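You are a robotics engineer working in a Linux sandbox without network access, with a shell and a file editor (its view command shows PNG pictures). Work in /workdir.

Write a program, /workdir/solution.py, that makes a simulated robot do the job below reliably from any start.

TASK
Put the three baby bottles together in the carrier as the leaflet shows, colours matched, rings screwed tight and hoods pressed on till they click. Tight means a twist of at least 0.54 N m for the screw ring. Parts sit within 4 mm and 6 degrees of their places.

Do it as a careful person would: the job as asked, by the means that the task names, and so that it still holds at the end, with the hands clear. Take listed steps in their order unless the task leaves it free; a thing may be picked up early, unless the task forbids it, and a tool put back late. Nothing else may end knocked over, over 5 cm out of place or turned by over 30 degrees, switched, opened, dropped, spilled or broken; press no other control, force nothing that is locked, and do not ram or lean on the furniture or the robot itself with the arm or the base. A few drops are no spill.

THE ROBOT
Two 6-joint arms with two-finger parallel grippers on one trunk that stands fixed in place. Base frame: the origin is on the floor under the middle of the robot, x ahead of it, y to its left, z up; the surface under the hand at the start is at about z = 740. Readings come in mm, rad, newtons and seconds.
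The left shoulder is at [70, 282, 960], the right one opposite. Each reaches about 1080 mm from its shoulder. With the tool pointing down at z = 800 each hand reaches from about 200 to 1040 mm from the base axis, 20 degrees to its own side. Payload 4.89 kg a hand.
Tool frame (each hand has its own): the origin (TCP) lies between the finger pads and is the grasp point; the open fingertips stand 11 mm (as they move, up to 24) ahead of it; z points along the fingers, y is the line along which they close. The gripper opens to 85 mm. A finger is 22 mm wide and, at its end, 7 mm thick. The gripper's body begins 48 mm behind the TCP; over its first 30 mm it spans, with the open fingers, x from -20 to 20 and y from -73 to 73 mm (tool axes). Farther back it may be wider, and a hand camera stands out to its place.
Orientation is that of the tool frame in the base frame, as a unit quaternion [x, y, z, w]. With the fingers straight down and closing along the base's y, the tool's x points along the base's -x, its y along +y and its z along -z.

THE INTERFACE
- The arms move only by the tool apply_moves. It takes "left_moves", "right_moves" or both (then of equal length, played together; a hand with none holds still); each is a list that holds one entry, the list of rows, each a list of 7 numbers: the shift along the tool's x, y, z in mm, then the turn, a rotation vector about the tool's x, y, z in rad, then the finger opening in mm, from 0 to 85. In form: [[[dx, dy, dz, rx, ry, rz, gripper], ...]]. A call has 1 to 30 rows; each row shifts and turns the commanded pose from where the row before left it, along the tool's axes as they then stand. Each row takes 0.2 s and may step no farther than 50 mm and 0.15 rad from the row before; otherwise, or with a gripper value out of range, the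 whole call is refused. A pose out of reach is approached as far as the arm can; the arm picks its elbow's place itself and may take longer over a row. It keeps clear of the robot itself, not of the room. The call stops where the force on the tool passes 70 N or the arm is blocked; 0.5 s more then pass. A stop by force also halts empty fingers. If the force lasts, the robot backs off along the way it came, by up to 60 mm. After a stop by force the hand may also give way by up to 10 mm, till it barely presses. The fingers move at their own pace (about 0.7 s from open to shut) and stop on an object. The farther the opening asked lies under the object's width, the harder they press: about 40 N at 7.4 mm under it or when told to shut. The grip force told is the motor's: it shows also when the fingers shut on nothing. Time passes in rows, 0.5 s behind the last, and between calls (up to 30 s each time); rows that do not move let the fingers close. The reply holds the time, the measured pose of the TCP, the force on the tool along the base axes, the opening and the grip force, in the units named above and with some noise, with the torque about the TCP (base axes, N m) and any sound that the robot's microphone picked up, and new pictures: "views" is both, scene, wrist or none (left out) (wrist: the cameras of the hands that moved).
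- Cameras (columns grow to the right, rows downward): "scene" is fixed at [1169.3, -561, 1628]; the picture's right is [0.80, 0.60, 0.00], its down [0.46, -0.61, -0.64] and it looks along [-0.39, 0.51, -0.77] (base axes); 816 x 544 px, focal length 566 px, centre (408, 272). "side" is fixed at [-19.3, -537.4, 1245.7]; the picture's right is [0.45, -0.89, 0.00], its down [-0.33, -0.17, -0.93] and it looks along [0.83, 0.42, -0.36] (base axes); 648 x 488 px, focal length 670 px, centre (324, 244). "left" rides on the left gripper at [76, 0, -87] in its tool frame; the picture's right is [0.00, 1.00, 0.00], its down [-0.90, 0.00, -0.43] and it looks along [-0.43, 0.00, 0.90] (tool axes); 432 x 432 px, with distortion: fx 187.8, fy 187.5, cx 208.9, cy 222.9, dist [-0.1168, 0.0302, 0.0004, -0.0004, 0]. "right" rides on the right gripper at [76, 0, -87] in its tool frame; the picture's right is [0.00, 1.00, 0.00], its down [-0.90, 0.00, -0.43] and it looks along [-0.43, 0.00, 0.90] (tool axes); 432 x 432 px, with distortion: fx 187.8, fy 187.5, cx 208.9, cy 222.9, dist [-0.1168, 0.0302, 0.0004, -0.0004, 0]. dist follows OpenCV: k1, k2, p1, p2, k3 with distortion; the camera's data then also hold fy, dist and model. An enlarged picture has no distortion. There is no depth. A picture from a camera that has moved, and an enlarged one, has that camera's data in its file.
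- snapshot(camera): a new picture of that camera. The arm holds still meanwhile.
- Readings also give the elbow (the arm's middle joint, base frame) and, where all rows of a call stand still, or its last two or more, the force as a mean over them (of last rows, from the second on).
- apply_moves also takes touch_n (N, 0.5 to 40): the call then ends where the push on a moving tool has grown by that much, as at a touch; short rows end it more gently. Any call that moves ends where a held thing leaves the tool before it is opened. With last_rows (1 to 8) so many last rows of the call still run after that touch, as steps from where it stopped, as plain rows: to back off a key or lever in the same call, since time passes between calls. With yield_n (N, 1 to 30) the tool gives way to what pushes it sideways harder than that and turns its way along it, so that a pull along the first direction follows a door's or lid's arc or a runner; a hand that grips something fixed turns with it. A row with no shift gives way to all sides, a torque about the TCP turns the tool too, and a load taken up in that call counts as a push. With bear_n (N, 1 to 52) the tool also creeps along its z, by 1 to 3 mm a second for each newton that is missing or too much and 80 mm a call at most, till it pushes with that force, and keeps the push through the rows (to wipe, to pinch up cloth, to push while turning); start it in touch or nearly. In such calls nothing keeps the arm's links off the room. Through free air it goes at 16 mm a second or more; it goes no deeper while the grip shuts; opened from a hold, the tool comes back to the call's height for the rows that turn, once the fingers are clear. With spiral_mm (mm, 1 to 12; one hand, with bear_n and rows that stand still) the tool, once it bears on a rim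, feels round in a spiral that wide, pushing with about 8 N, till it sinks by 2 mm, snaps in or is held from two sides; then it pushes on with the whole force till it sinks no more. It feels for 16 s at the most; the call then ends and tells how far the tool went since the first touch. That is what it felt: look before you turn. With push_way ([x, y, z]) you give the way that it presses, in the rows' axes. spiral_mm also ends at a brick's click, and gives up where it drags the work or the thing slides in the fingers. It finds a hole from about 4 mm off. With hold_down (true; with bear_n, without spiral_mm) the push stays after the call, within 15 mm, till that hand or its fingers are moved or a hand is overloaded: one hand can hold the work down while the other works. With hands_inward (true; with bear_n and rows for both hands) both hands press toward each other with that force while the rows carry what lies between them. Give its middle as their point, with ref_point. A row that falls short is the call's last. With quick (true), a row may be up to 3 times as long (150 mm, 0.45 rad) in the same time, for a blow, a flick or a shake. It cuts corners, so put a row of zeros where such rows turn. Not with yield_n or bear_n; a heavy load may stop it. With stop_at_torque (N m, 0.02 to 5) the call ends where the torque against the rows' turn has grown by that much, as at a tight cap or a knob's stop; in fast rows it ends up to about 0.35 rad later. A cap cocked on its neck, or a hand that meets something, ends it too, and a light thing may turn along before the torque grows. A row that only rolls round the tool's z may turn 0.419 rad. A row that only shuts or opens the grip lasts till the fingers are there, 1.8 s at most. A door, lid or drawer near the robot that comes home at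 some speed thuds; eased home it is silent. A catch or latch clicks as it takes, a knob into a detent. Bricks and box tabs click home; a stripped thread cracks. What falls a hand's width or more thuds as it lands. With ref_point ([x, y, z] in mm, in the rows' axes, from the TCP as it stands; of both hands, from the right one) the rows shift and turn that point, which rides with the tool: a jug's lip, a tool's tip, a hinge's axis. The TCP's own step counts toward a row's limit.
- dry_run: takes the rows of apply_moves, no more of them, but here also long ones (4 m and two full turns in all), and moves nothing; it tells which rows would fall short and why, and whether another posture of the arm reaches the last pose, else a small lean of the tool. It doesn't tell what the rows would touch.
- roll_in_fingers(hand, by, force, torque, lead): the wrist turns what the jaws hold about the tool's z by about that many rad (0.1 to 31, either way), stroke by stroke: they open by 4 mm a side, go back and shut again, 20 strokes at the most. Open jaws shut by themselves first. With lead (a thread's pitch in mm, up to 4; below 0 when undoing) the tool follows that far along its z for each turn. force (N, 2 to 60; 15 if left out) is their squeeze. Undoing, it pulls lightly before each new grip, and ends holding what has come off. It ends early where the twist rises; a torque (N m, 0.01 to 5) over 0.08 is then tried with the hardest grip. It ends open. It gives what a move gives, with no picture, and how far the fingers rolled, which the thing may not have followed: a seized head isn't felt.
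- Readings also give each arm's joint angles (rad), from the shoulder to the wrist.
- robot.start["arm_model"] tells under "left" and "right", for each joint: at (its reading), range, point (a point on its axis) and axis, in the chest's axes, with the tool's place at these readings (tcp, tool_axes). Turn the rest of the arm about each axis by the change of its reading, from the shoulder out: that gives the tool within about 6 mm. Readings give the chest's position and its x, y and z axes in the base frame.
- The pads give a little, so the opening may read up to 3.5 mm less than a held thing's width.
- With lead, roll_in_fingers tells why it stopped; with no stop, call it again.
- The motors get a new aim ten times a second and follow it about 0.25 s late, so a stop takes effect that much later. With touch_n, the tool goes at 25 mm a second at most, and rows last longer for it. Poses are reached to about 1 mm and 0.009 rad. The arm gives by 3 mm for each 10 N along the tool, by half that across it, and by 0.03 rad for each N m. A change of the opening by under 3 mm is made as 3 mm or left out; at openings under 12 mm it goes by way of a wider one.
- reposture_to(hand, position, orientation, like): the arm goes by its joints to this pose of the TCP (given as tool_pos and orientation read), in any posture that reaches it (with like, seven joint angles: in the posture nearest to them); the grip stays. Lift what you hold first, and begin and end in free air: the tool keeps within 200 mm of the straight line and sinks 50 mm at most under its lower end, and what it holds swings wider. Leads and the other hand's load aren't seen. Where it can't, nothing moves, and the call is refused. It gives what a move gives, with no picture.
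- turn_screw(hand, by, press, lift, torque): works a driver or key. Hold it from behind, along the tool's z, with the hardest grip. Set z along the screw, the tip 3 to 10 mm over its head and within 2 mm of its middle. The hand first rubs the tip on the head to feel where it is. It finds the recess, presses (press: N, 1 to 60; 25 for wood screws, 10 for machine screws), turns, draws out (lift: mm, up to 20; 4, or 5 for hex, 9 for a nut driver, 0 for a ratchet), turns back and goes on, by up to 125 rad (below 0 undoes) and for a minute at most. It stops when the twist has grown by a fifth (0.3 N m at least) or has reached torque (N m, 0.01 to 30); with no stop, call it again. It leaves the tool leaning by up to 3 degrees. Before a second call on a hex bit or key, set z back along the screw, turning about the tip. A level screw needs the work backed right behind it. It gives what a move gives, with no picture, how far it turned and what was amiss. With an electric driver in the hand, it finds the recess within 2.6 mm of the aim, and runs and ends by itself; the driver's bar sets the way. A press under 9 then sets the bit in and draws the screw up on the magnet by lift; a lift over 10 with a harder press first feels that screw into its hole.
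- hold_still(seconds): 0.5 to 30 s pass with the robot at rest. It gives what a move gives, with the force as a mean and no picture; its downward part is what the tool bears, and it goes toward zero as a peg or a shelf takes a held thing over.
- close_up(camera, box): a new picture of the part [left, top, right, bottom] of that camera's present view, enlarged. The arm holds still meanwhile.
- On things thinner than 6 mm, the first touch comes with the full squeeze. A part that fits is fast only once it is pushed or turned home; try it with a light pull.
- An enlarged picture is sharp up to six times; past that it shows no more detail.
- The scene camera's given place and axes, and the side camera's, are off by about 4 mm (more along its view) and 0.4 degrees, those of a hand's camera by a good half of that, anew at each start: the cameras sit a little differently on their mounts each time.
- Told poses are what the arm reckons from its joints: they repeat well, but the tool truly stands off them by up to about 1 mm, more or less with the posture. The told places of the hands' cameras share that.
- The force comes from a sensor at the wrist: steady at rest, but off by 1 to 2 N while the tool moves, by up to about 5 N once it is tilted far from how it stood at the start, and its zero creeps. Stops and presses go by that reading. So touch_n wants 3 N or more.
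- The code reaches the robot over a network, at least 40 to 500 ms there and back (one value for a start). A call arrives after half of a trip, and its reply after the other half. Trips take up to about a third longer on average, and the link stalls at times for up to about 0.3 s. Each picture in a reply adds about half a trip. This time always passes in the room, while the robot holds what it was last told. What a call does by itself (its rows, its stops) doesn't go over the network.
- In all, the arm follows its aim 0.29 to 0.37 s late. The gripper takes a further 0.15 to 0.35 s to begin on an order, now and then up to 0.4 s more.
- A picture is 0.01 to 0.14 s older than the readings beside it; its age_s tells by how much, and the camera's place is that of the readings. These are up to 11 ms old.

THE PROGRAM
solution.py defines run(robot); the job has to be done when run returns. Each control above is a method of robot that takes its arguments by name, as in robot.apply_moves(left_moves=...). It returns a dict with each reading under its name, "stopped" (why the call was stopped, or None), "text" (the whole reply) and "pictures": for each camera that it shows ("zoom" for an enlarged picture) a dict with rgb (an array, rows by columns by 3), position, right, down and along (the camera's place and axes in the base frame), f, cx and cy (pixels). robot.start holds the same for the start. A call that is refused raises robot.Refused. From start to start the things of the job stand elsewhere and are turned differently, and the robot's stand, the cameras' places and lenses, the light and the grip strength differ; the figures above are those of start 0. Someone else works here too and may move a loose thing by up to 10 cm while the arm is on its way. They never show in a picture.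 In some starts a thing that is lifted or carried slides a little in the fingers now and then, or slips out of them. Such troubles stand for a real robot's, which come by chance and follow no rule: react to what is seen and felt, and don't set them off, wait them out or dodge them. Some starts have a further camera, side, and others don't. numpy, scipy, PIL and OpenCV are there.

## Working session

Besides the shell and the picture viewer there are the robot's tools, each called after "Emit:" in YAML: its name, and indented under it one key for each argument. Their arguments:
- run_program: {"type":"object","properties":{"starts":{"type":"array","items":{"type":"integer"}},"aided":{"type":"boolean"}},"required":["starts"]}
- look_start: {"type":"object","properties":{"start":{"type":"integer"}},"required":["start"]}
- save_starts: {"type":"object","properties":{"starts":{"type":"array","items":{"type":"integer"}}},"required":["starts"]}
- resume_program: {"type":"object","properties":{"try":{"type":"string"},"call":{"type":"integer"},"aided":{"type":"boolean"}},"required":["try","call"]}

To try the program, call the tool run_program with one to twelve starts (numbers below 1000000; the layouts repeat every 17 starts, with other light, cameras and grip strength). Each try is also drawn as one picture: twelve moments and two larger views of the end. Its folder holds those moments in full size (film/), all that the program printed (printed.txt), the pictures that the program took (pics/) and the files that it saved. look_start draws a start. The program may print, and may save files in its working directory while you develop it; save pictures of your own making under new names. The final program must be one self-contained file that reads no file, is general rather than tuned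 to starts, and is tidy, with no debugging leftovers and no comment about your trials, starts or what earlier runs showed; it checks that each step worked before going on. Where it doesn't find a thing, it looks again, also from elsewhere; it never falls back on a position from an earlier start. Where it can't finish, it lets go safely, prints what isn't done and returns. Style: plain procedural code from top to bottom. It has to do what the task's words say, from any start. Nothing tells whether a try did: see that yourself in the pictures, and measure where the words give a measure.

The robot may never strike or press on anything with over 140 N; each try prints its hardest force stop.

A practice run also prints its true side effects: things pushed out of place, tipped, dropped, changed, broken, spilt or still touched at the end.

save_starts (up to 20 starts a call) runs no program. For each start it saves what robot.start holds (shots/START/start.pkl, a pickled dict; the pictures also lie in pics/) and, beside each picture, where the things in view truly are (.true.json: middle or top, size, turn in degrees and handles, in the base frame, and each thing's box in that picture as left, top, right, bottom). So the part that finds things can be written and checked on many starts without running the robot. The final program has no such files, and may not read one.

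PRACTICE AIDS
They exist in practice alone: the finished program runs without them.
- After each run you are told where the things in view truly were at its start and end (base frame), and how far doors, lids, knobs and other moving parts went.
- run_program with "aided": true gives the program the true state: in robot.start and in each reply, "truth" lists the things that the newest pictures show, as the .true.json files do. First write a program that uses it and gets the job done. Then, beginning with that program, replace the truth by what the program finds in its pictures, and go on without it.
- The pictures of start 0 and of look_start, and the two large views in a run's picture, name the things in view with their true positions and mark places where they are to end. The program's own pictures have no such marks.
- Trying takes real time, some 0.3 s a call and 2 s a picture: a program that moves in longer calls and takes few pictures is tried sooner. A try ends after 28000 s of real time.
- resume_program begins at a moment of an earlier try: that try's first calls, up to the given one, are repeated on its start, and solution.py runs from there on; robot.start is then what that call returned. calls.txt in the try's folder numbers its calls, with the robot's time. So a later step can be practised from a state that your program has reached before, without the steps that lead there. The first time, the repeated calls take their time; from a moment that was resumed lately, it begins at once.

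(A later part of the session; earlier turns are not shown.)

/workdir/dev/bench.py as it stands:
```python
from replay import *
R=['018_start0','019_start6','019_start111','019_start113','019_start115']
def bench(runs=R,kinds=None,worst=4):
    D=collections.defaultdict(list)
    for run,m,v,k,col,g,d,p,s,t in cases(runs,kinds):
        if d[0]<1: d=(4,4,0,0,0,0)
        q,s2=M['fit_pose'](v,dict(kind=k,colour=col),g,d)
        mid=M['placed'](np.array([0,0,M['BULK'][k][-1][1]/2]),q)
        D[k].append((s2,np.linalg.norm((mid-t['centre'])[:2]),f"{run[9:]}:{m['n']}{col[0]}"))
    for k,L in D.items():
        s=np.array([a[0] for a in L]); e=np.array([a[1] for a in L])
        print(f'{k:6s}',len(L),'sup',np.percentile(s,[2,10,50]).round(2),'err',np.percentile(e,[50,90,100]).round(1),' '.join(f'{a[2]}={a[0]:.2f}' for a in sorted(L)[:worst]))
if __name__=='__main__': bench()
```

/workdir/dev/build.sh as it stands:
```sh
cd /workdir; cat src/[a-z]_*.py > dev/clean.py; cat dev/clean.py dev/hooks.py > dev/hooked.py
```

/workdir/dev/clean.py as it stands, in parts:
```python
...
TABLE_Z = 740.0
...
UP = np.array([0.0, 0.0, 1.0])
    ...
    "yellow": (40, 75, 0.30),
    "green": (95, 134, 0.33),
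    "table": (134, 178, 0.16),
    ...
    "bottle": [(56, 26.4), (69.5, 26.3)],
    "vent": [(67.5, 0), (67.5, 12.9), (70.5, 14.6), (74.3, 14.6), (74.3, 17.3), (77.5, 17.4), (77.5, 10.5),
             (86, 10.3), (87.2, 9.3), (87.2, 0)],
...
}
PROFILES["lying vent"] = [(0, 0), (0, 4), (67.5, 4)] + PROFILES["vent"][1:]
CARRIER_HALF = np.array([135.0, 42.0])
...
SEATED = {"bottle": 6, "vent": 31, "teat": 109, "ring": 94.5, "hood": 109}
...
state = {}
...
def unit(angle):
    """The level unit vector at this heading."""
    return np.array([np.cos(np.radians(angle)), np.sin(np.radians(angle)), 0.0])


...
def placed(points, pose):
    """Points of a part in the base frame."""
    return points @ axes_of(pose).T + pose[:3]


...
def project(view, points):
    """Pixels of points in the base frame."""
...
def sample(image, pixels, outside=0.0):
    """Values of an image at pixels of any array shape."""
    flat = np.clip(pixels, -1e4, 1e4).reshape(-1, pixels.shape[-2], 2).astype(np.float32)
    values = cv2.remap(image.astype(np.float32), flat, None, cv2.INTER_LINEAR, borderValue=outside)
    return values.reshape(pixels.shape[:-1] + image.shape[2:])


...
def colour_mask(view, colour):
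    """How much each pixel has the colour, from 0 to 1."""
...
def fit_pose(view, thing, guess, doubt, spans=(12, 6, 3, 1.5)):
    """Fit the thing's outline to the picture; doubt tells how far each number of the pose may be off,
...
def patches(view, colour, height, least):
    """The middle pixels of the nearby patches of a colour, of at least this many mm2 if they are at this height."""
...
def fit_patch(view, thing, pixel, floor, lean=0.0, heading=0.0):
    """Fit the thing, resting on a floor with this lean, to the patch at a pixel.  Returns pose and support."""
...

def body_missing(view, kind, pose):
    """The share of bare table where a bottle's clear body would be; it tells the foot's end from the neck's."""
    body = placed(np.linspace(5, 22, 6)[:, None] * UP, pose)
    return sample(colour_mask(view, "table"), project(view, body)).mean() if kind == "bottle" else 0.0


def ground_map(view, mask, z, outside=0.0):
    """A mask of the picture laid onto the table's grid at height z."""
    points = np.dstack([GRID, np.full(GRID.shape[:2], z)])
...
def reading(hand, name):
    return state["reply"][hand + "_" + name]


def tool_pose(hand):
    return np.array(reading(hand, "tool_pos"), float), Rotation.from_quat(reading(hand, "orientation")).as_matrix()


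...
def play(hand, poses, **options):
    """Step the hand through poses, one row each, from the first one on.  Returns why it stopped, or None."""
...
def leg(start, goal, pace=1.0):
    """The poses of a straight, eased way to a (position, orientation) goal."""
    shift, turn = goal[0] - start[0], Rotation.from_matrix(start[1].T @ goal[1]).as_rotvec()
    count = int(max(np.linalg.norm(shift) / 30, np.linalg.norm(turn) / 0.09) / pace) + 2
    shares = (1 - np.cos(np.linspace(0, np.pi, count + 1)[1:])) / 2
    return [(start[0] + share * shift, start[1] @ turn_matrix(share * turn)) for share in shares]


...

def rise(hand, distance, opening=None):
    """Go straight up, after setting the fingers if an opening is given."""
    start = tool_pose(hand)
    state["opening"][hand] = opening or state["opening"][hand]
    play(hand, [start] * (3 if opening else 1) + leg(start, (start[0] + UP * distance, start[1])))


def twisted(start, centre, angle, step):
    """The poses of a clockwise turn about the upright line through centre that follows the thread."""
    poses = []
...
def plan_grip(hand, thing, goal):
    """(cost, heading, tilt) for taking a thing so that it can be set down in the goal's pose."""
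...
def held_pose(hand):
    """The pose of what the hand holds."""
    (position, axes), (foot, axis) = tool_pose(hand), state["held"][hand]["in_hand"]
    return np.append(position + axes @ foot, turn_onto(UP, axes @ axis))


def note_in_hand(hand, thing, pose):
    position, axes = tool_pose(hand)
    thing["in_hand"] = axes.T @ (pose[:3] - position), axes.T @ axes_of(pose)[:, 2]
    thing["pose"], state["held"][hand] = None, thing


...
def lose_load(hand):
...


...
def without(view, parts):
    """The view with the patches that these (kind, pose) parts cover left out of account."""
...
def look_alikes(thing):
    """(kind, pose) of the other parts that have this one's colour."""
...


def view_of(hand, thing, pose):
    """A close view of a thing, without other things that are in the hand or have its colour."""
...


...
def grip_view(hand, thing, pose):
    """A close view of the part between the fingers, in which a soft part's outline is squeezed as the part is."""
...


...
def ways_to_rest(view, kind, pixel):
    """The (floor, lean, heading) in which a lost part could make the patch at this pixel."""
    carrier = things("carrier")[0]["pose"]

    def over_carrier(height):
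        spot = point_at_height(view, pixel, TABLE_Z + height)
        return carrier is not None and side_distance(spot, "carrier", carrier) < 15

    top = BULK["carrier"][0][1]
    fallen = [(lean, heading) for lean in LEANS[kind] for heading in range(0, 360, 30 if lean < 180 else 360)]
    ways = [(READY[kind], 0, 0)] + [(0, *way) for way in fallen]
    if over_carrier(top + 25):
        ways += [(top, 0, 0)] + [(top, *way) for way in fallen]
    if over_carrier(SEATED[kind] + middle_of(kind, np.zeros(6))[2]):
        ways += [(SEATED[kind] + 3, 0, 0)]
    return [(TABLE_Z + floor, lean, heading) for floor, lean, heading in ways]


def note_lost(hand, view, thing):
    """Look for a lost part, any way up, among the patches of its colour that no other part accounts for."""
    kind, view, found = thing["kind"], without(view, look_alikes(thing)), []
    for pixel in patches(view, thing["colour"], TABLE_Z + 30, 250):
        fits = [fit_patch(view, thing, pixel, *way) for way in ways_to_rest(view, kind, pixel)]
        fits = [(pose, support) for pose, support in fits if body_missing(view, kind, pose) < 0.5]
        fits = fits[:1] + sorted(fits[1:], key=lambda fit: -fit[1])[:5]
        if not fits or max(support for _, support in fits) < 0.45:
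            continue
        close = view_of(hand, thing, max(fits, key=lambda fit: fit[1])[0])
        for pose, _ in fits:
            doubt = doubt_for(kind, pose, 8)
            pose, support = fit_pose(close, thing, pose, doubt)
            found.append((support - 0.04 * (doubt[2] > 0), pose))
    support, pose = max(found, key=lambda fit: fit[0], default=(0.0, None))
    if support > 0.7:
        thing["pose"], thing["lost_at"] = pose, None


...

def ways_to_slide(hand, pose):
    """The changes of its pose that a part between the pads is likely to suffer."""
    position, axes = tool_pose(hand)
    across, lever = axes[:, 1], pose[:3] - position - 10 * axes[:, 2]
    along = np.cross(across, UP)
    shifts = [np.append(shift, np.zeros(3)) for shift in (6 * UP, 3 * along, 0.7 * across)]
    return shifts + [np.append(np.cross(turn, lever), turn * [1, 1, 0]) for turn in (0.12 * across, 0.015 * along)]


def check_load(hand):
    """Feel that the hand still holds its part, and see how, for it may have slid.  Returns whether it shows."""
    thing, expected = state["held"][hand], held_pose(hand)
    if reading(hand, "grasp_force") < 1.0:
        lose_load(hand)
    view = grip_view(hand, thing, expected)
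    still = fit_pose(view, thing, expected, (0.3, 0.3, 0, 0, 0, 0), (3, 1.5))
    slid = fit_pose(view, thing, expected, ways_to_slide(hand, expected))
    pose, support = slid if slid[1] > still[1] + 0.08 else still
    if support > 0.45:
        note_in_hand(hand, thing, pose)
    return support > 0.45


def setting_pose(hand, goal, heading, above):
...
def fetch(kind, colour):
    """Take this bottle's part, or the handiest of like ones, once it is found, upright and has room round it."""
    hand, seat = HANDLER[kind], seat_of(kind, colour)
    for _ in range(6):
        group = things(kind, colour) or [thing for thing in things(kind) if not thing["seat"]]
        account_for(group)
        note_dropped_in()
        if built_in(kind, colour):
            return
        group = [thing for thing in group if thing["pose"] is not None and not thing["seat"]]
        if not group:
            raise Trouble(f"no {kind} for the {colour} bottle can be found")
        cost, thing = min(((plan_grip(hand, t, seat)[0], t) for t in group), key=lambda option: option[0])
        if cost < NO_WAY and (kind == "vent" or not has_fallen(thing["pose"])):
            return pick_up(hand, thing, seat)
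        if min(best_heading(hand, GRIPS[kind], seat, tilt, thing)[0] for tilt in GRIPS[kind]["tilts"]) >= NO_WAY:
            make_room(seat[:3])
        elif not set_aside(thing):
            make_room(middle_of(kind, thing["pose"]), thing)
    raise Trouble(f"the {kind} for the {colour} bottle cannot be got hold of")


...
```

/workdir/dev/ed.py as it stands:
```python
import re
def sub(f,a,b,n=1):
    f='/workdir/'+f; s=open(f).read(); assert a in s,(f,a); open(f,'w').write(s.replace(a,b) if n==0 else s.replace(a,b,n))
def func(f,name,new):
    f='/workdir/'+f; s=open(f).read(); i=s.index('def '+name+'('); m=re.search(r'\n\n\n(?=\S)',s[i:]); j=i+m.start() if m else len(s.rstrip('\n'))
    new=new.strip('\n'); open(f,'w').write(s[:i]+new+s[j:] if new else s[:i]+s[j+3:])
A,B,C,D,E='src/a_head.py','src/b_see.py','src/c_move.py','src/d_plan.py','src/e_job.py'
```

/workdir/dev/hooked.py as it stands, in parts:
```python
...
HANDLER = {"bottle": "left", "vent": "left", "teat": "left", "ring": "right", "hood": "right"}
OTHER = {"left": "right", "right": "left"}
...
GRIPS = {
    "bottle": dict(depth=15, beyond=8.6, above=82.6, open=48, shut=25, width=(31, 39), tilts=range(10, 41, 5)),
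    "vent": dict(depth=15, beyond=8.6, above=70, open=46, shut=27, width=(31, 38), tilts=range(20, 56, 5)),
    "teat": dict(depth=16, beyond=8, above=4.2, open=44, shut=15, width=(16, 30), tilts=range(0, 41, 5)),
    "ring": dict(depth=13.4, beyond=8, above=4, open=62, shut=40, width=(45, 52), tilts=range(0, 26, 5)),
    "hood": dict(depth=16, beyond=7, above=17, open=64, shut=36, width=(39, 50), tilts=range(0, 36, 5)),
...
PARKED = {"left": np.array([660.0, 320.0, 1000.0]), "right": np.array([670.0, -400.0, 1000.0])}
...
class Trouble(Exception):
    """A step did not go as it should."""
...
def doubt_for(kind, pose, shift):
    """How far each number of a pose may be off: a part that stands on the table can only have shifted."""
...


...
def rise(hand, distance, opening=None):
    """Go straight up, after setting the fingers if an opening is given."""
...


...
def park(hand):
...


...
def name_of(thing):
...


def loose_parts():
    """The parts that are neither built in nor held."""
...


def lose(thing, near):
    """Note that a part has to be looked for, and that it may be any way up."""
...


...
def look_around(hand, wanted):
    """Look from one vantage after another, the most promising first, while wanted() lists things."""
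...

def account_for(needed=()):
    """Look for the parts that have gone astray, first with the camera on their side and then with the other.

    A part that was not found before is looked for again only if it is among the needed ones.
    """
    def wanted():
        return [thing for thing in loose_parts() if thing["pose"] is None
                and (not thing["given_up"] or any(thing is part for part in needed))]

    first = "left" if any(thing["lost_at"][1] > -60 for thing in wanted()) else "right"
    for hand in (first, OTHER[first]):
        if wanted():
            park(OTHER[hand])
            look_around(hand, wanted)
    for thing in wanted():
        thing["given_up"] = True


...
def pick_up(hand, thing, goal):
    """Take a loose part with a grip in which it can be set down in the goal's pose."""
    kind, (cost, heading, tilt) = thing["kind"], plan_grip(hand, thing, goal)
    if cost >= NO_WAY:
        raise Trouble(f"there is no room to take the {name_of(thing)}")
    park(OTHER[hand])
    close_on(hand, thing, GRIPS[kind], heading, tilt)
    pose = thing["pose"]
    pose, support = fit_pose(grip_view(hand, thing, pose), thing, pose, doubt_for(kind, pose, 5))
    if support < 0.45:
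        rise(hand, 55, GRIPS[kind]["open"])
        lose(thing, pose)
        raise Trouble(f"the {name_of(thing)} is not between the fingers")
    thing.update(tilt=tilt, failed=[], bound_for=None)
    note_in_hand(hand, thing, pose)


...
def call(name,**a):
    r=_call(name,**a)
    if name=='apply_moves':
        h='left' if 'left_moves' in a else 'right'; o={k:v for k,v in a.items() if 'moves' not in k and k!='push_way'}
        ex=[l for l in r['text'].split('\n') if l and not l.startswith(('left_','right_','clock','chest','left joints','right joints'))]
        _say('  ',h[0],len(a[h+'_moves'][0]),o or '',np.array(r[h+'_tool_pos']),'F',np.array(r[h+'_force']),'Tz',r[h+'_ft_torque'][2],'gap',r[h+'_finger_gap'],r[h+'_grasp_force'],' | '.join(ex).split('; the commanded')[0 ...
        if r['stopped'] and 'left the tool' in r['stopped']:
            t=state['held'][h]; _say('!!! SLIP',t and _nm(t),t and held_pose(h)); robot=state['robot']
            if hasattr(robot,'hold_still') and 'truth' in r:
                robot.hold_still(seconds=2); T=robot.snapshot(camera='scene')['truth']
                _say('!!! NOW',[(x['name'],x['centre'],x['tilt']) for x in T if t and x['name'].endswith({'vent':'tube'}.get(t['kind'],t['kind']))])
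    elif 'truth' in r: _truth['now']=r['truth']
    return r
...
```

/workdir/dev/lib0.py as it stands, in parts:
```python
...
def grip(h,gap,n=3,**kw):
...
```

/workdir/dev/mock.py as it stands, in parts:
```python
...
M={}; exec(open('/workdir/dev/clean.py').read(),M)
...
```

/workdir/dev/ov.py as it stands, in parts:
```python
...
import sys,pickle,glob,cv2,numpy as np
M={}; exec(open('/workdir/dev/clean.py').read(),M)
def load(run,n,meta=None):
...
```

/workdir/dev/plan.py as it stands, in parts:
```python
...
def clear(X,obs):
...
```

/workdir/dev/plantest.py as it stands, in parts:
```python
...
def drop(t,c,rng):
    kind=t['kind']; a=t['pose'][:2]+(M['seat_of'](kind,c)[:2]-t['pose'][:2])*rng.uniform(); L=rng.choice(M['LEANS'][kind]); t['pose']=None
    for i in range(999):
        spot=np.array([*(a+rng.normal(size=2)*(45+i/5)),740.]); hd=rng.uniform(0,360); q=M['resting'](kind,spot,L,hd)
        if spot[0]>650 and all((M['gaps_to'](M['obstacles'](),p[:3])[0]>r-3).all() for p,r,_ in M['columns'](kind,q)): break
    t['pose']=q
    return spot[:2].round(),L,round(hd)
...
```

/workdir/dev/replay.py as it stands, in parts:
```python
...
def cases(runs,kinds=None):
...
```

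```bash
cd /workdir; python3 - <<'EOF'
import sys; sys.path.insert(0,'/workdir/dev')
from ed import *
sub(A,'[(67.5, 0), (67.5, 12.9), (70.5, 14.6), (74.3, 14.6),','[(63.6, 0), (63.6, 10), (67.3, 13.3), (74.3, 13.3),')
sub(A,'(0, 4), (67.5, 4)]','(0, 4), (63.6, 4)]')
sub(A,'"green": (95, 134, 0.33)','"green": (85, 132, 0.26)')
EOF
sh dev/build.sh; cat > dev/slid.py <<'EOF'
import sys,re
for f in sys.argv[1:]:
    L=[l for l in open(f) if 'fit check_load' in l]
    for a,b in zip(L[::2],L[1::2]):
        s=[float(re.search(r'sup (\S+)',x)[1]) for x in(a,b)]
        if s[1]>s[0]+.05 or s[0]<.7: print(f[5:-8],a.split()[0],a.split()[4],s,'still',a.split(' err')[1].strip(),'| slid d',b.split(' d ')[1].strip())
EOF
python3 dev/slid.py runs/01[5-9]*/log.txt | tr -s ' ' | cut -c1-200; cd dev; python3 - <<'EOF'
from bench import *
C=[c for c in cases(R,['hood'])]
def show(tag):
    M['MESHES']['hood']=M['surface_mesh']('hood')
    F=[M['fit_pose'](v,dict(kind=k,colour=col),p,(3,3,0,0,0,0),(3,1.5)) for run,m,v,k,col,g,d,p,s,t in C]
    held=np.array([c[1]['gap']<47 for c in C]); s=np.array([f[1] for f in F]); print(tag,np.percentile(s[held],[0,20,50]).round(2),np.percentile(s[~held],[0,20,50]).round(2))
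    return F,held
F,held=show('now')
for sel in (held,~held):
    Z=[];E=[]
    for f,c,h in zip(F,C,sel):
        if h:
            e=M['find_edges'](c[2],dict(kind='hood',colour=c[4]),f[0],3); Z+=list(e['points'][:,2]); E+=list(-M['edge_misfit'](c[2],e,f[0]))
    Z,E=np.array(Z),np.array(E); print([(z,round(np.median(E[abs(Z-z)<2.5]),2)) for z in range(0,46,5) if (abs(Z-z)<2.5).any()])
EOF
```

```text
015_start0 [146 pink-bottle [0.0, 0.0] still [-18.7 -67.2 68.7] tilt 90 | slid d [0. 0. 0. 0. 0. 0.] err [-18.7 -67.2 68.7] tilt 90
016_start1 [250 latex-teat [0.67, 0.89] still [-0. -0.7 0.2] tilt 0 | slid d [ 1.3 -1. -6.5 9.3 5.3 0. ] err [ 3.2 -5.2 -6.6] tilt 0
016_start2 [93 blue-hood [0.54, 0.71] still [-0. -1.5 -0. ] tilt 0 | slid d [ 3.3 2.1 -8.4 -5.4 0.8 0. ] err [ 3.6 2.3 -8.5] tilt 0
016_start3 [108 blue-bottle [0.88, 1.0] still [ 0.5 0.7 -0.4] tilt 0 | slid d [0.3 0.2 0. 0. 0. 0. ] err [-0.1 0.9 0.4] tilt 0
016_start3 [258 latex-teat [0.81, 1.0] still [ 0.1 1.1 -0.3] tilt 1 | slid d [ 0.1 -0. 0. 0. 0. 0. ] err [ 0.2 -0. -0.1] tilt 0
016_start3 [301 yellow-ring [0.85, 1.03] still [ 0.6 -0.3 -0. ] tilt 0 | slid d [ 0.1 -0.2 0. 0. 0. 0. ] err [-0.1 -0.3 0.4] tilt 0
016_start5 [199 green-vent [0.75, 0.82] still [ 1.2 -0.2 0.2] tilt 0 | slid d [0.4 0. 0. 0. 0. 0. ] err [ 0.2 -0.1 -0. ] tilt 0
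019_start111 [277 latex-teat [0.1, 0.97] still [ 3.8 -1.8 3.5] tilt 5 | slid d [-3.2 1.1 -1.9 -2. -5.5 0. ] err [-1.1 0.1 1.5] tilt 5
019_start113 [147 pink-bottle [0.26, 0.9] still [-2.4 -1. 1.3] tilt 1 | slid d [-0.3 -1.5 -1.9 -0.3 0.1 0. ] err [-2.5 -1.7 -0.6] tilt 1
019_start113 [228 green-vent [0.51, 0.49] still [-2.2 -0.6 -0.5] tilt 1 | slid d [-5. 2.4 -1.5 2.5 5.5 0. ] err [-3.1 -0.5 -2.3] tilt 1
019_start113 [548 pink-hood [0.94, 1.0] still [-1. -0.3 0.3] tilt 0 | slid d [ 0.8 0.4 -1.8 -0.5 1. 0. ] err [ 0.4 0.5 -1.5] tilt 0
019_start113 [578 blue-hood [0.74, 0.89] still [-0.7 0.8 -0.4] tilt 0 | slid d [ 2.6 -0.7 -3.5 -1.5 1.5 0. ] err [ 3. 0.7 -3.9] tilt 0
019_start115 [276 latex-teat [0.22, 1.0] still [-4.6 -0.9 1.7] tilt 3 | slid d [-1.2 -0.7 -2.1 -0.4 1.7 0. ] err [-5.2 -1.3 -0.4] tilt 3
019_start115 [481 yellow-hood [0.97, 1.03] still [-0.4 -0.1 -0.3] tilt 0 | slid d [ 0.6 0.3 -1.7 -0.4 2.3 0. ] err [ 1.2 0.3 -2. ] tilt 0
019_start115 [505 blue-hood [0.34, 0.51] still [-0.9 0.3 -0.1] tilt 0 | slid d [ 10. -1.9 -9.6 -0.4 -10.9 0. ] err [ 4.8 -1.2 -10.1] tilt 0
019_start6 [404 blue-hood [0.78, 0.97] still [-0.6 0. 0.1] tilt 0 | slid d [ 2.3 -0.5 -3.3 -0.7 2.6 0. ] err [ 2.8 -0.2 -3.2] tilt 0
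now [0.76 0.84 0.93] [0.62 0.87 1.  ]
[(0, np.float64(-0.06)), (5, np.float64(0.03)), (10, np.float64(0.07)), (15, np.float64(-0.27)), (35, np.float64(-0.97)), (40, np.float64(-0.41)), (45, np.float64(-0.04))]
[(0, np.float64(-0.0)), (5, np.float64(0.05)), (10, np.float64(0.11)), (15, np.float64(0.13)), (20, np.float64(0.02)), (25, np.float64(-0.01)), (30, np.float64(0.01)), (35, np.float64(0.06)), (40, np.float64(0.02)), (45, np.float64(-0.05))]
```

```bash
cd /workdir/dev; python3 - <<'EOF'
from bench import *
W=dict(M['SOFT_WIDTH']); M['SOFT_WIDTH'].clear()
for kind,ws in (('hood',(47.3,48,48.7,49.4)),('teat',(27,27.7,28.4))):
  C=[c for c in cases(R,[kind]) if c[1]['gap']<W[kind]-3]; print(kind,len(C))
  for w in ws:
    out=[]
    for b in (0,.15,.3):
        s=[];dd=[]
        for run,m,v,k,col,g,d,p,_,t in C:
            a=m['tool'][1][:,1]; q=1-m['gap']/w; x=np.cross(a,[0,0,1.]); c=M['placed'](np.zeros(3),p)
            A=np.eye(3)-q*np.outer(a,a)+b*q*np.outer(x,x)
            v2=dict(v,axes=A@v['axes'],position=c-np.linalg.solve(A,c-v['position']))
            f=M['fit_pose'](v2,dict(kind=k,colour=col),p,(3,3,0,0,0,0),(3,1.5)); s.append(f[1])
        out.append(np.percentile(s,[10,50]).round(2))
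    print(w,*out)
EOF
```

```text
hood 30
47.3 [0.82 0.93] [0.8  0.94] [0.76 0.92]
48 [0.81 0.92] [0.82 0.92] [0.77 0.89]
48.7 [0.73 0.87] [0.75 0.87] [0.71 0.84]
49.4 [0.65 0.79] [0.67 0.81] [0.62 0.76]
teat 27
27 [0.89 0.93] [0.88 0.91] [0.87 0.9 ]
27.7 [0.89 0.93] [0.88 0.93] [0.88 0.93]
28.4 [0.88 0.93] [0.89 0.92] [0.88 0.91]
```

```bash
cd /workdir; python3 - <<'EOF'
import sys; sys.path.insert(0,'/workdir/dev')
from ed import *
func(E,'ways_to_slide','''
def ways_to_slide(hand, pose):
    """The changes of its pose that a part between the pads is likely to suffer, the likeliest first."""
    position, axes = tool_pose(hand)
    across, lever = axes[:, 1], pose[:3] - position - 10 * axes[:, 2]
    along = np.cross(across, UP)
    shifts = [np.append(shift, np.zeros(3)) for shift in (0.5 * across, 6 * UP, 1.5 * along)]
    return shifts + [np.append(np.cross(turn, lever), turn * [1, 1, 0]) for turn in (0.12 * across, 0.015 * along)]
''')
func(E,'check_load','''
def check_load(hand):
    """Feel that the hand still holds its part, and see how, for it may have slid.  Returns whether it shows."""
    thing, expected = state["held"][hand], held_pose(hand)
    if reading(hand, "grasp_force") < 1.0:
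        lose_load(hand)
    view, ways = grip_view(hand, thing, expected), ways_to_slide(hand, expected)
    fits = [fit_pose(view, thing, expected, ways[:1], (3, 1.5)), fit_pose(view, thing, expected, ways[:2]),
            fit_pose(view, thing, expected, ways)]
    pose, support = next((fit for fit in fits if fit[1] > 0.7), fits[0])
    if support > 0.4:
        note_in_hand(hand, thing, pose)
    return support > 0.4
''')
sub(D,'''        ways += [(SEATED[kind] + 3, 0, 0)]
''','''        ways += [(SEATED[kind] + 3, 0, 0)] + list(product([SEATED[kind]], (18, 36), range(0, 360, 60)))
''')
sub('dev/slid.py',"zip(L[::2],L[1::2])","zip(L[::3],L[2::3])")
sub('dev/plantest.py',"*rng.uniform(); L=","*rng.uniform()**2; L=")
EOF
sh dev/build.sh; cd dev; python3 - <<'EOF'
from bench import *
S=M['state']; meta=pickle.load(open('/workdir/runs/019_start115/meta.pkl','rb')); U=M['upright']
T=[dict(kind='carrier',colour='white',pose=U(830,-85,740,-84)),dict(kind='bottle',colour='blue',pose=U(837,-177,746)),dict(kind='ring',colour='blue',pose=U(837,-177,834.5)),dict(kind='hood',colour='blue',pose=None)]
for n in (513,517,520,522,525):
    m,im,v=load('019_start115',n,meta); S['things']=T; t=T[-1]; v=M['without'](v,M['look_alikes'](t)); best=[]
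    for px in M['patches'](v,'blue',770,250):
        for way in M['ways_to_rest'](v,'hood',px):
            p,s=M['fit_patch'](v,t,px,*way); best.append((round(float(s),2),int(M['lean_of'](p)),M['placed'](np.array([0,0,23.]),p).round().tolist()))
    print(n,sorted(best)[::-1][:3])
EOF
cd ..; export OMP_NUM_THREADS=1 OPENBLAS_NUM_THREADS=1; (python3 dev/plantest.py bottle 22 0 > /tmp/a.txt 2>&1 & python3 dev/plantest.py bottle 22 22 >/tmp/b.txt 2>&1; wait); cat /tmp/a.txt /tmp/b.txt | cut -c1-160
```

```text
513 []
517 [(1.0, 29, [825.0, -187.0, 882.0]), (0.96, 33, [825.0, -184.0, 880.0]), (0.89, 22, [826.0, -181.0, 876.0])]
520 []
522 [(0.94, 34, [825.0, -179.0, 879.0]), (0.94, 22, [825.0, -179.0, 877.0]), (0.9, 20, [826.0, -178.0, 875.0])]
525 []
  bottle 8 [880.  -6.] 90 80 gap 3 [] no room can be
  bottle 14 [889. 273.] 90 258 gap 2 ['l:bottle@10', 'l:bottle@10', 'l:teat@0', 'l:teat@0', 'l:teat@0', 'l:teat@0'] the bottle for
bottle 20 of 22 grips [ 0  0  9 11] s 198
bottle 22 of 22 grips [ 0  0 11 11] s 130
```

```bash
cd /workdir; python3 - <<'EOF'
import sys; sys.path.insert(0,'/workdir/dev')
from ed import *
func(D,'account_for','''
def account_for(needed=()):
    """Look for the parts that have gone astray, first with the camera on their side and then with the other.

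    A part that was not found before is looked for again only if it is among the needed ones.
    """
    def wanted():
        return [thing for thing in loose_parts() if thing["pose"] is None
                and (not thing["given_up"] or any(thing is part for part in needed))]

    for hand in sorted(PARKED, key=lambda hand: all(HANDLER[thing["kind"]] != hand for thing in wanted())):
        if wanted():
            park(OTHER[hand])
            look_around(hand, wanted)
    for thing in wanted():
        thing["given_up"] = True
''')
sub('dev/hooks.py',"robot.hold_still(seconds=2); ","")
sub('dev/hooks.py',"if r['stopped'] and 'left the tool' in r['stopped']:","if r['stopped'] and 'left the tool' in r['stopped'] and state['held'][h]:")
sub('dev/mock.py',"teat=23","teat=18.5")
EOF
sh dev/build.sh; cp dev/hooked.py solution.py; cp src/*.py dev/src_v2/; export OMP_NUM_THREADS=1 OPENBLAS_NUM_THREADS=1; (python3 dev/mockslip.py 3:teat:3 > /tmp/a.txt 2>&1 & python3 dev/mockslip.py 9:bottle:5 >/tmp/b.txt 2>&1; wait); cat /tmp/a.txt /tmp/b.txt | cut -c1-200
```

```text
  slip latex teat [691. 102.] lean 110 heading 172
Trying again: the latex teat slipped out of the fingers.
All three bottles are put together.
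3 _teat3 seated 15 t 811 calls 459 real 55 carrier [-20.  10.] bumps []
  slip pink bottle [961.  20.] lean 90 heading 296
Trying again: the pink bottle slipped out of the fingers.
Trying again: the pink bottle is not between the fingers.
Trying again: the pink bottle is not between the fingers.
Trying again: the pink bottle is not between the fingers.
Trying again: the pink bottle is not between the fingers.
Not done: the pink bottle from standing it in the carrier on, because the pink bottle is not between the fingers.
9 _bottle5 seated 10 t 654 calls 375 real 65 carrier [-50. -10.] bumps []
```

```bash
cd /workdir; f=/tmp/mock9_bottle5/log.txt; n=$(grep -n "not between" $f | head -1 | cut -d: -f1); head -n $n $f | grep -v "fit_patch\|note_standing" | tail -n 17 | cut -c1-170
```

```text
[116 145]     fit note_lost pink-bottle sup 1.00 [933.5  76.1 765.7] d [ 0.3 -3.2 -2.  -0.7  5.9  3.9] 
[116 145]     fit note_lost pink-bottle sup 1.00 [933.3  76.3 766.1] d [ 1.3 -3.3 -2.2 -0.8  6.   3.1] 
[116 145]     fit note_lost pink-bottle sup 1.00 [933.3  76.3 766.2] d [ 1.7 -3.2 -2.3 -0.6  5.9  2.8] 
[116 145]     fit note_lost pink-bottle sup 1.00 [933.4  76.2 765.8] d [ 0.5 -3.2 -2.  -1.1  5.9  3.5] 
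[116 145]     fit note_lost pink-bottle sup 1.00 [933.3  76.1 766. ] d [  6.5   7.4   0.3   1.8  -3.9 -10.7] 
[116 145] > set_aside pink-bottle
[116 145] > pick_up left pink-bottle [828.  254.8 766.4   0.    1.6   4.7]
[116 145] > close_on left pink-bottle  -168 -120
[117 152]    l 30  [966.2   3.  838.7] F [0 0 0] Tz 0 gap 48.0 0 
[118 153]    l 3  [966.2   3.  834.4] F [0 0 0] Tz 0 gap 48.0 0 
[120 154]     fit close_on pink-bottle sup 0.97 [933.7  75.5 766.6] d [ 0.2 -0.7  1.  -0.1  0.8  0.3] 
[121 157]    l 14 {'touch_n': 5.0} [967.1   2.4 779.3] F [0 0 0] Tz 0 gap 48.0 0 
[122 158]     fit close_on pink-bottle sup 0.75 [933.8  75.1 766.5] d [ 0.1 -0.3 -0.2  0.  -0.2 -0.1] 
[123 159]    l 2  [967.1   2.4 779.3] F [0 0 0] Tz 0 gap 35.4 20 
[124 159]     fit pick_up pink-bottle sup 0.00 [933.7  75.5 766.6] d [0. 0. 0. 0. 0. 0.] 
[125 161]    l 5  [967.1   2.4 834.3] F [0 0 0] Tz 0 gap 48.0 0 
[125 161] !!! TROUBLE the pink bottle is not between the fingers
```

```bash
cd /workdir; python3 - <<'EOF'
import sys; sys.path.insert(0,'/workdir/dev')
from ed import *
sub(E,'''    pose = thing["pose"]
    pose, support = fit_pose(grip_view(hand, thing, pose), thing, pose, doubt_for(kind, pose, 5))
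    if support < 0.45:
        rise(hand, 55, GRIPS[kind]["open"])
        lose(thing, pose)
        raise Trouble(f"the {name_of(thing)} is not between the fingers")
    thing.update(tilt=tilt, failed=[], bound_for=None)
    note_in_hand(hand, thing, pose)
''','''    before = thing["pose"]
    pose, support = fit_pose(grip_view(hand, thing, before), thing, before, doubt_for(kind, before, 5))
    thing.update(tilt=tilt, failed=[], bound_for=None)
    note_in_hand(hand, thing, pose if support > 0.55 else before)
''')
sub(A,"shut=15, width=(16, 30)","shut=14.5, width=(16, 30)")
EOF
sh dev/build.sh; cp dev/hooked.py solution.py; cp src/*.py dev/src_v2/; export OMP_NUM_THREADS=1 OPENBLAS_NUM_THREADS=1; (python3 dev/mockslip.py 10:bottle:13 > /tmp/a.txt 2>&1 & python3 dev/mockslip.py 9:bottle:5 >/tmp/b.txt 2>&1; wait); cat /tmp/a.txt /tmp/b.txt | cut -c1-200
```

```text
  slip pink bottle [708.  73.] lean 90 heading 94
Trying again: the pink bottle slipped out of the fingers.
Trying again: the fingers did not get hold of the pink bottle.
Trying again: no bottle for the pink bottle can be found.
Trying again: no bottle for the pink bottle can be found.
Trying again: no bottle for the pink bottle can be found.
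Trying again: the green vent is not where it was.
Trying again: the green vent is not where it was.
Trying again: the green vent is not where it was.
Trying again: the green vent is not where it was.
Trying again: the green vent is not where it was.
Trying again: the green vent is not where it was.
Trying again: the green vent is not where it was.
Trying again: the green vent is not where it was.
Trying again: the green vent is not where it was.
Trying again: the green vent is not where it was.
Not done: the pink bottle from standing it in the carrier on, because no bottle for the pink bottle can be found.
Not done: the blue bottle from putting in its vent on, because the green vent is not where it was.
Not done: the yellow bottle from putting in its vent on, because the green vent is not where it was.
10 _bottle13 seated 2 t 658 calls 418 real 118 carrier [-80. -40.] bumps [('askew', 'left', 417), ('drop', 'left', 417)]
  slip pink bottle [961.  20.] lean 90 heading 296
Trying again: the pink bottle slipped out of the fingers.
All three bottles are put together.
9 _bottle5 seated 15 t 803 calls 449 real 51 carrier [-50. -10.] bumps [('reach', 'left', 130)]
```

```bash
cd /workdir; f=/tmp/mock10_bottle13/log.txt; n=$(grep -n "get hold" $f | head -1 | cut -d: -f1); head -n $n $f | grep -v "fit_patch\|note_standing" | tail -n 18 | cut -c1-170; echo; tail -n +$n $f | grep "note_lost" | head -8 | cut -c1-150; echo; n=$(grep -n "not where it was" $f | head -1 | cut -d: -f1); head -n $((n+90)) $f | tail -n 105 | grep -v "fit_patch\|note_standing" | cut -c1-150 | head -30
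```

```text
[178 256] > fit_part bottle pink
[179 258]    l 6  [860.1  80.  965. ] F [0 0 0] Tz 0 gap 48.0 0 
[181 259]     fit note_lost pink-bottle sup 0.00 [704.7  64.1 740. ] d [0. 0. 0. 0. 0. 0.] 
[181 259]     fit note_lost pink-bottle sup 1.00 [704.4 136.1 767.6] d [ 0.4 -0.2 -2.3  0.3  1.6 -1.1] 
[181 259]     fit note_lost pink-bottle sup 1.00 [704.4 136.  767.4] d [ 0.7 -0.  -1.8  1.   1.5 -0.9] 
[181 259]     fit note_lost pink-bottle sup 0.98 [704.4 136.  767.3] d [ 0.9 -0.  -1.8 -0.7  1.4 -2.1] 
[181 259]     fit note_lost pink-bottle sup 1.00 [713.6  10.7 767.1] d [-2.1 -1.3 -3.3 -0.   0.7 -1. ] 
[181 259]     fit note_lost pink-bottle sup 1.00 [713.7  10.7 767.2] d [-1.8 -1.4 -3.5 -0.6  0.7 -1. ] 
[181 259] > set_aside pink-bottle
[181 259] > pick_up left pink-bottle [600.  96. 740.   0.   0.   0.]
[181 259] > close_on left pink-bottle  18 55
[182 263]    l 18  [708.6  31.  833.8] F [0 0 0] Tz 0 gap 48.0 0 
[184 264]     fit close_on pink-bottle sup 1.00 [703.4 136.3 766.1] d [-1.   0.2 -1.5  0.  -0.2 -0.1] 
[185 267]    l 14 {'touch_n': 5.0} [707.2  31.1 777.8] F [0 0 0] Tz 0 gap 48.0 0 
[186 268]     fit close_on pink-bottle sup 1.00 [703.5 136.3 765.4] d [ 0.1  0.1 -0.7  0.  -0.1  0. ] 
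[187 269]    l 2  [707.2  31.1 777.8] F [0 0 0] Tz 0 gap 51.2 20 
[188 270]    l 5  [707.2  31.1 832.8] F [0 0 0] Tz 0 gap 51.2 20 
[188 270] !!! TROUBLE the fingers did not get hold of the pink bottle

[276 442]     fit note_lost pink-bottle sup 0.33 [788.8 -37.1 740. ] d [3.5 0.7 0.  0.  0.  0. ] 
[276 442]     fit note_lost pink-bottle sup 0.22 [839.3  -4.6 766.2] d [-2.3  7.2 -0.8 -1.1 -3.1  5.7] 
[276 442]     fit note_lost pink-bottle sup 0.21 [838.7  -3.5 767.1] d [-1.2  5.1 -0.4 -0.8 -2.3  3.7] 
[276 442]     fit note_lost pink-bottle sup 0.20 [835.4  -1.5 767.1] d [-0.1  3.3 -0.3 -0.3 -1.6  1.8] 
[276 442]     fit note_lost pink-bottle sup 0.15 [833.8 -28.3 765.3] d [-1.   4.7 -1.1 -0.3 -4.1  1.8] 
[276 442]     fit note_lost pink-bottle sup 0.12 [832.6 -38.7 765.3] d [-1.7 -1.8 -1.7  0.3 -4.3 -1. ] 
[333 549]     fit note_lost green-vent sup 1.00 [968.5 206.1 751. ] d [0.5 0.1 0.  0.  0.  0. ] 
[333 549]     fit note_lost green-vent sup 0.47 [1067.4  235.7  750.8] d [-6.6 -2.4  4.7 -0.3 -1.9  1.6] 

[328 542]     fit close_on green-vent sup 0.00 [965.1 205.3 751. ] d [0. 0. 0. 0. 0. 0.] 
[328 542] !!! TROUBLE the green vent is not where it was
[328 542] > fit_part vent blue
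[329 546]    l 13  [900.1 220.1 965.1] F [0 0 0] Tz 0 gap 51.2 20 
[331 549]    l 9  [860.  80. 965.] F [0 0 0] Tz 0 gap 51.2 20 
[333 549]     fit note_lost green-vent sup 1.00 [968.5 206.1 751. ] d [0.5 0.1 0.  0.  0.  0. ] 
[333 549]     fit note_lost green-vent sup 0.47 [1067.4  235.7  750.8] d [-6.6 -2.4  4.7 -0.3 -1.9  1.6] 
[333 549]     fit note_lost green-vent sup 0.51 [1071.3  246.3  745.9] d [-3.4 -0.8  1.2  0.  -1.4 -0.3] 
[333 549]     fit note_lost green-vent sup 0.51 [1070.5  248.1  745.6] d [-3.3 -0.9  1.   0.2 -1.5 -0.3] 
[333 549]     fit note_lost green-vent sup 0.47 [1064.   239.3  753.9] d [-10.7  -4.4   8.5  -0.5  -2.1   1.9] 
[333 549]     fit note_lost green-vent sup 0.24 [1056.9  283.2  743.1] d [-1.3  0.5 -0.4  0.2 -1.   0.5] 
[333 549] > pick_up left green-vent [ 802.2 -203.9  771.     0.     0.     0. ]
[333 549] > close_on left green-vent  -55.2 25
[334 552]    l 8  [964.8 211.2 901.9] F [0 0 0] Tz 0 gap 51.2 20 
[336 552]     fit close_on green-vent sup 0.00 [968.5 206.1 751. ] d [0. 0. 0. 0. 0. 0.] 
[336 552] !!! TROUBLE the green vent is not where it was
[336 552] > fit_part vent blue
[337 556]    l 13  [900.1 219.9 965.1] F [0 0 0] Tz 0 gap 51.2 20 
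```

```bash
cd /workdir; python3 - <<'EOF'
import sys; sys.path.insert(0,'/workdir/dev')
from ed import *
func(B,'body_missing','''
def body_missing(view, kind, pose):
    """The share of bare table where a bottle's clear body would be; it tells the foot's end from the neck's."""
    if kind != "bottle":
        return 0.0
    body = np.array([21 * unit(angle) + UP * z for angle in range(0, 360, 20) for z in range(4, 50, 5)])
    return sample(colour_mask(view, "table"), project(view, placed(body, pose))).mean()
''')
func(D,'note_lost','''
def note_lost(hand, view, thing):
    """Look for a lost part, any way up, among the patches of its colour that no other part accounts for."""
    kind, view, found = thing["kind"], without(view, look_alikes(thing)), []

    def merit(fit):
        return fit[1] - body_missing(view, kind, fit[0]) - 0.04 * (doubt_for(kind, fit[0], 1)[2] > 0)

    for pixel in patches(view, thing["colour"], TABLE_Z + 30, 250):
        fits = [fit_patch(view, thing, pixel, *way) for way in ways_to_rest(view, kind, pixel)]
        fits = sorted(fits, key=merit, reverse=True)[:7]
        if fits[0][1] > 0.45:
            close = view_of(hand, thing, fits[0][0])
            found += [fit_pose(close, thing, pose, doubt_for(kind, pose, 8)) for pose, _ in fits]
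    if found and max(map(merit, found)) > 0.66:
        thing["pose"], thing["lost_at"] = max(found, key=merit)[0], None
''')
func(C,'rise','''
def rise(hand, distance, opening=None):
    """Go straight up; if an opening is given, first open the fingers that far, and off what they grip."""
    start = tool_pose(hand)
    if opening:
        gripping = reading(hand, "grasp_force") > 1.0
        state["opening"][hand] = min(max(opening, gripping * reading(hand, "finger_gap") + 8), 85)
    play(hand, [start] * (3 if opening else 1) + leg(start, (start[0] + UP * distance, start[1])))
''')
sub(E,'''        group = [thing for thing in group if thing["pose"] is not None and not thing["seat"]]
        if not group:
            raise Trouble(f"no {kind} for the {colour} bottle can be found")
        cost, thing = min(((plan_grip(hand, t, seat)[0], t) for t in group), key=lambda option: option[0])
''','''        options = [(plan_grip(hand, t, seat)[0], t) for t in group if t["pose"] is not None and not t["seat"]]
        if not options:
            raise Trouble(f"the {name_of(group[0])} cannot be found")
        cost, thing = min(options, key=lambda option: option[0])
''')
sub(E,'f"the {kind} for the {colour} bottle cannot be got hold of"','f"the {name_of(thing)} cannot be got hold of"')
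EOF
sh dev/build.sh; cd dev; python3 - <<'EOF'
from bench import *
S=M['state']
for run,ns in (('018_start6',(134,143,146)),('019_start113',(122,123,126,138))):
  for n in ns:
    try: m,im,v=load(run,n)
    except IndexError: continue
    if 'dist' not in m['cam'] or not np.any(m['cam']['dist']): continue
    S['things']=[dict(kind='carrier',colour='white',pose=M['upright'](819,-116,740,-100))]; t=dict(kind='bottle',colour='pink'); best=set()
    for px in M['patches'](v,'pink',770,250):
        for way in M['ways_to_rest'](v,'bottle',px):
            p,s=M['fit_patch'](v,t,px,*way); a=M['axes_of'](p)[:,2]
            if s>.7: best.add((round(np.degrees(np.arctan2(a[1],a[0]))/20)*20,round(float(M['body_missing'](v,'bottle',p)),1)))
    print(run,n,sorted(best))
EOF
cd ..; export OMP_NUM_THREADS=1 OPENBLAS_NUM_THREADS=1; (python3 dev/mockslip.py 10:bottle:13 11:bottle:14 12:bottle:15 13:bottle:16 > /tmp/a.txt 2>&1 & python3 dev/mockslip.py 15:bottle:17 16:bottle:18 1:bottle:19 2:bottle:20 >/tmp/b.txt 2>&1; wait); cat /tmp/a.txt /tmp/b.txt | grep -v "All three\|slipped out" | cut -c1-200
```

```text
018_start6 134 [(-100, 0.0)]
018_start6 143 [(-100, 0.0), (80, 0.5)]
018_start6 146 [(-100, 0.0), (80, 0.5)]
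019_start113 123 [(-80, 0.0), (100, 0.6)]
019_start113 126 [(-80, 0.0), (100, 0.5)]
019_start113 138 [(-80, 0.0), (100, 0.6)]
Still running in the background as job /tmp/bash_jobs.1000/287bdb637687 (pid 5210).
```

```bash
cat /tmp/a.txt /tmp/b.txt | grep -v "All three\|slipped out" | cut -c1-200
```

```text
Trying again: the pink bottle cannot be found.
Trying again: the pink bottle cannot be found.
Trying again: the pink bottle cannot be found.
Trying again: the pink bottle cannot be found.
Trying again: the pink bottle cannot be found.
Not done: the pink bottle from standing it in the carrier on, because the pink bottle cannot be found.
10 _bottle13 seated 10 t 1039 calls 621 real 107 carrier [-80. -40.] bumps []
Trying again: the blue bottle cannot be found.
Trying again: the blue bottle cannot be found.
Trying again: the blue bottle cannot be found.
Trying again: the blue bottle cannot be found.
Trying again: the blue bottle cannot be found.
Trying again: the yellow bottle cannot be found.
Trying again: the yellow bottle cannot be found.
Trying again: the yellow bottle cannot be found.
Trying again: the yellow bottle cannot be found.
Trying again: the yellow bottle cannot be found.
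  slip pink bottle [929.  13.] lean 90 heading 233
Not done: the blue bottle from standing it in the carrier on, because the blue bottle cannot be found.
Not done: the yellow bottle from standing it in the carrier on, because the yellow bottle cannot be found.
11 _bottle14 seated 5 t 1287 calls 852 real 228 carrier [-30.  -0.] bumps []
Trying again: something is in the carrier's way.
  slip pink bottle [772. 117.] lean 90 heading 279
12 _bottle15 seated 15 t 811 calls 455 real 50 carrier [-20.  -0.] bumps []
Trying again: the yellow bottle cannot be found.
Trying again: the yellow bottle cannot be found.
Trying again: the yellow bottle cannot be found.
Trying again: the yellow bottle cannot be found.
Trying again: the yellow bottle cannot be found.
Trying again: the pink bottle cannot be found.
Trying again: the pink bottle cannot be found.
Trying again: the pink bottle cannot be found.
Trying again: the pink bottle cannot be found.
Trying again: the pink bottle cannot be found.
Not done: the yellow bottle from standing it in the carrier on, because the yellow bottle cannot be found.
Not done: the pink bottle from standing it in the carrier on, because the pink bottle cannot be found.
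13 _bottle16 seated 5 t 1260 calls 851 real 221 carrier [-20. -20.] bumps []
Trying again: the pink bottle cannot be found.
Trying again: the pink bottle cannot be found.
Trying again: the pink bottle cannot be found.
Trying again: the pink bottle cannot be found.
Trying again: the pink bottle cannot be found.
Not done: the pink bottle from standing it in the carrier on, because the pink bottle cannot be found.
15 _bottle17 seated 10 t 1026 calls 613 real 113 carrier [-80. -40.] bumps []
  slip pink bottle [843. 188.] lean 90 heading 44
16 _bottle18 seated 15 t 771 calls 435 real 46 carrier [-20. -10.] bumps []
  slip yellow bottle [802. 122.] lean 90 heading 223
1 _bottle19 seated 15 t 774 calls 435 real 46 carrier [-20. -10.] bumps []
  slip pink bottle [825. 179.] lean 90 heading 109
2 _bottle20 seated 15 t 793 calls 451 real 50 carrier [-80. -60.] bumps []
```

```bash
cd /workdir; for t in 10_bottle13 11_bottle14 13_bottle16; do f=/tmp/mock$t/log.txt; n=$(grep -n "note_lost" $f | head -1 | cut -d: -f1); head -n $n $f | grep -v "fit_patch" | tail -n 5 | cut -c1-150; echo; done; f=/tmp/mock10_bottle13/log.txt; grep "note_standing pink-b\|fit_patch pink-b" $f | head -8 | cut -c1-120
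```

```text
[28 23]     fit note_standing latex-teat sup 1.00 [847.8 155.5 740.2] d [-0.6 -0.4  0.2  0.   0.   0. ] 
[29 23]     fit note_standing latex-teat sup 1.00 [719.5 286.7 740.1] d [ 0.4 -0.7  0.1  0.   0.   0. ] 
[30 23]     fit note_standing green-vent sup 1.00 [965.1 205.3 750.5] d [ 0.9  0.3 -0.5  0.   0.   0. ] 
[31 24]     fit note_standing green-vent sup 1.00 [930.4 329.6 750.4] d [ 1.1 -0.2 -0.6  0.   0.   0. ] 
[32 24]     fit note_lost pink-bottle sup 0.92 [811.1 219.2 740. ] d [0.  0.1 0.  0.  0.  0. ] 

[22 20]     fit note_standing latex-teat sup 1.00 [691.  216.4 742.9] d [ 1.3 -1.8  2.9  0.   0.   0. ] 
[23 20]     fit note_standing latex-teat sup 1.00 [741.  326.  743.1] d [ 0.  -3.7  3.1  0.   0.   0. ] 
[24 21]     fit note_standing green-vent sup 1.00 [1027.6  162.1  754.5] d [-4.   0.3  3.5  0.   0.   0. ] 
[25 21]     fit note_standing green-vent sup 1.00 [1054.7  220.9  754.3] d [-4.3 -0.3  3.3  0.   0.   0. ] 
[26 22]     fit note_lost yellow-bottle sup 1.00 [805.1 116.3 740. ] d [ 0.3 -0.3  0.   0.   0.   0. ] 

[17 12]     fit note_standing latex-teat sup 1.00 [747.7 232.4 743. ] d [-0.3  1.5  3.   0.   0.   0. ] 
[18 13]     fit note_standing latex-teat sup 1.00 [748.9  74.8 743.3] d [-0.4  4.6  3.3  0.   0.   0. ] 
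[19 13]     fit note_standing green-vent sup 1.00 [948.5 310.7 754.2] d [-2.3 -0.4  3.2  0.   0.   0. ] 
[20 14]     fit note_standing green-vent sup 1.00 [936.4 247.  754.6] d [-3.2  0.5  3.6  0.   0.   0. ] 
[21 14]     fit note_lost pink-bottle sup 1.00 [832.3 218.1 740. ] d [ 0.3 -0.   0.   0.   0.   0. ] 

[2 3]     fit fit_patch pink-bottle sup 0.90 [810.6 223.1 740. ] d [1.2 0.7 0.  0.  0.  0. ] 
[3 4]     fit note_standing pink-bottle sup 0.98 [811.4 222.7 739.1] d [ 0.8 -0.4 -0.9  0.   0.   0. ] 
[3 4]     fit fit_patch pink-bottle sup 0.42 [868.8  51.3 740. ] d [8.  6.8 0.  0.  0.  0. ] 
[13 11]     fit fit_patch pink-bottle sup 0.75 [814.  224.9 740. ] d [ 0.9 -2.2  0.   0.   0.   0. ] 
[14 11]     fit note_standing pink-bottle sup 0.98 [814.3 224.  739.3] d [ 0.3 -0.8 -0.7  0.   0.   0. ] 
[14 11]     fit fit_patch pink-bottle sup 0.21 [877.1  62.8 740. ] d [10.6  8.2  0.   0.   0.   0. ] 
[31 24]     fit fit_patch pink-bottle sup 0.23 [877.5  35.7 740. ] d [8.5 6.2 0.  0.  0.  0. ] 
[31 24]     fit fit_patch pink-bottle sup 0.35 [802.4  57.2 765.5] d [  0.3  32.   -0.9   0.5   1.2 -27.1] 
```

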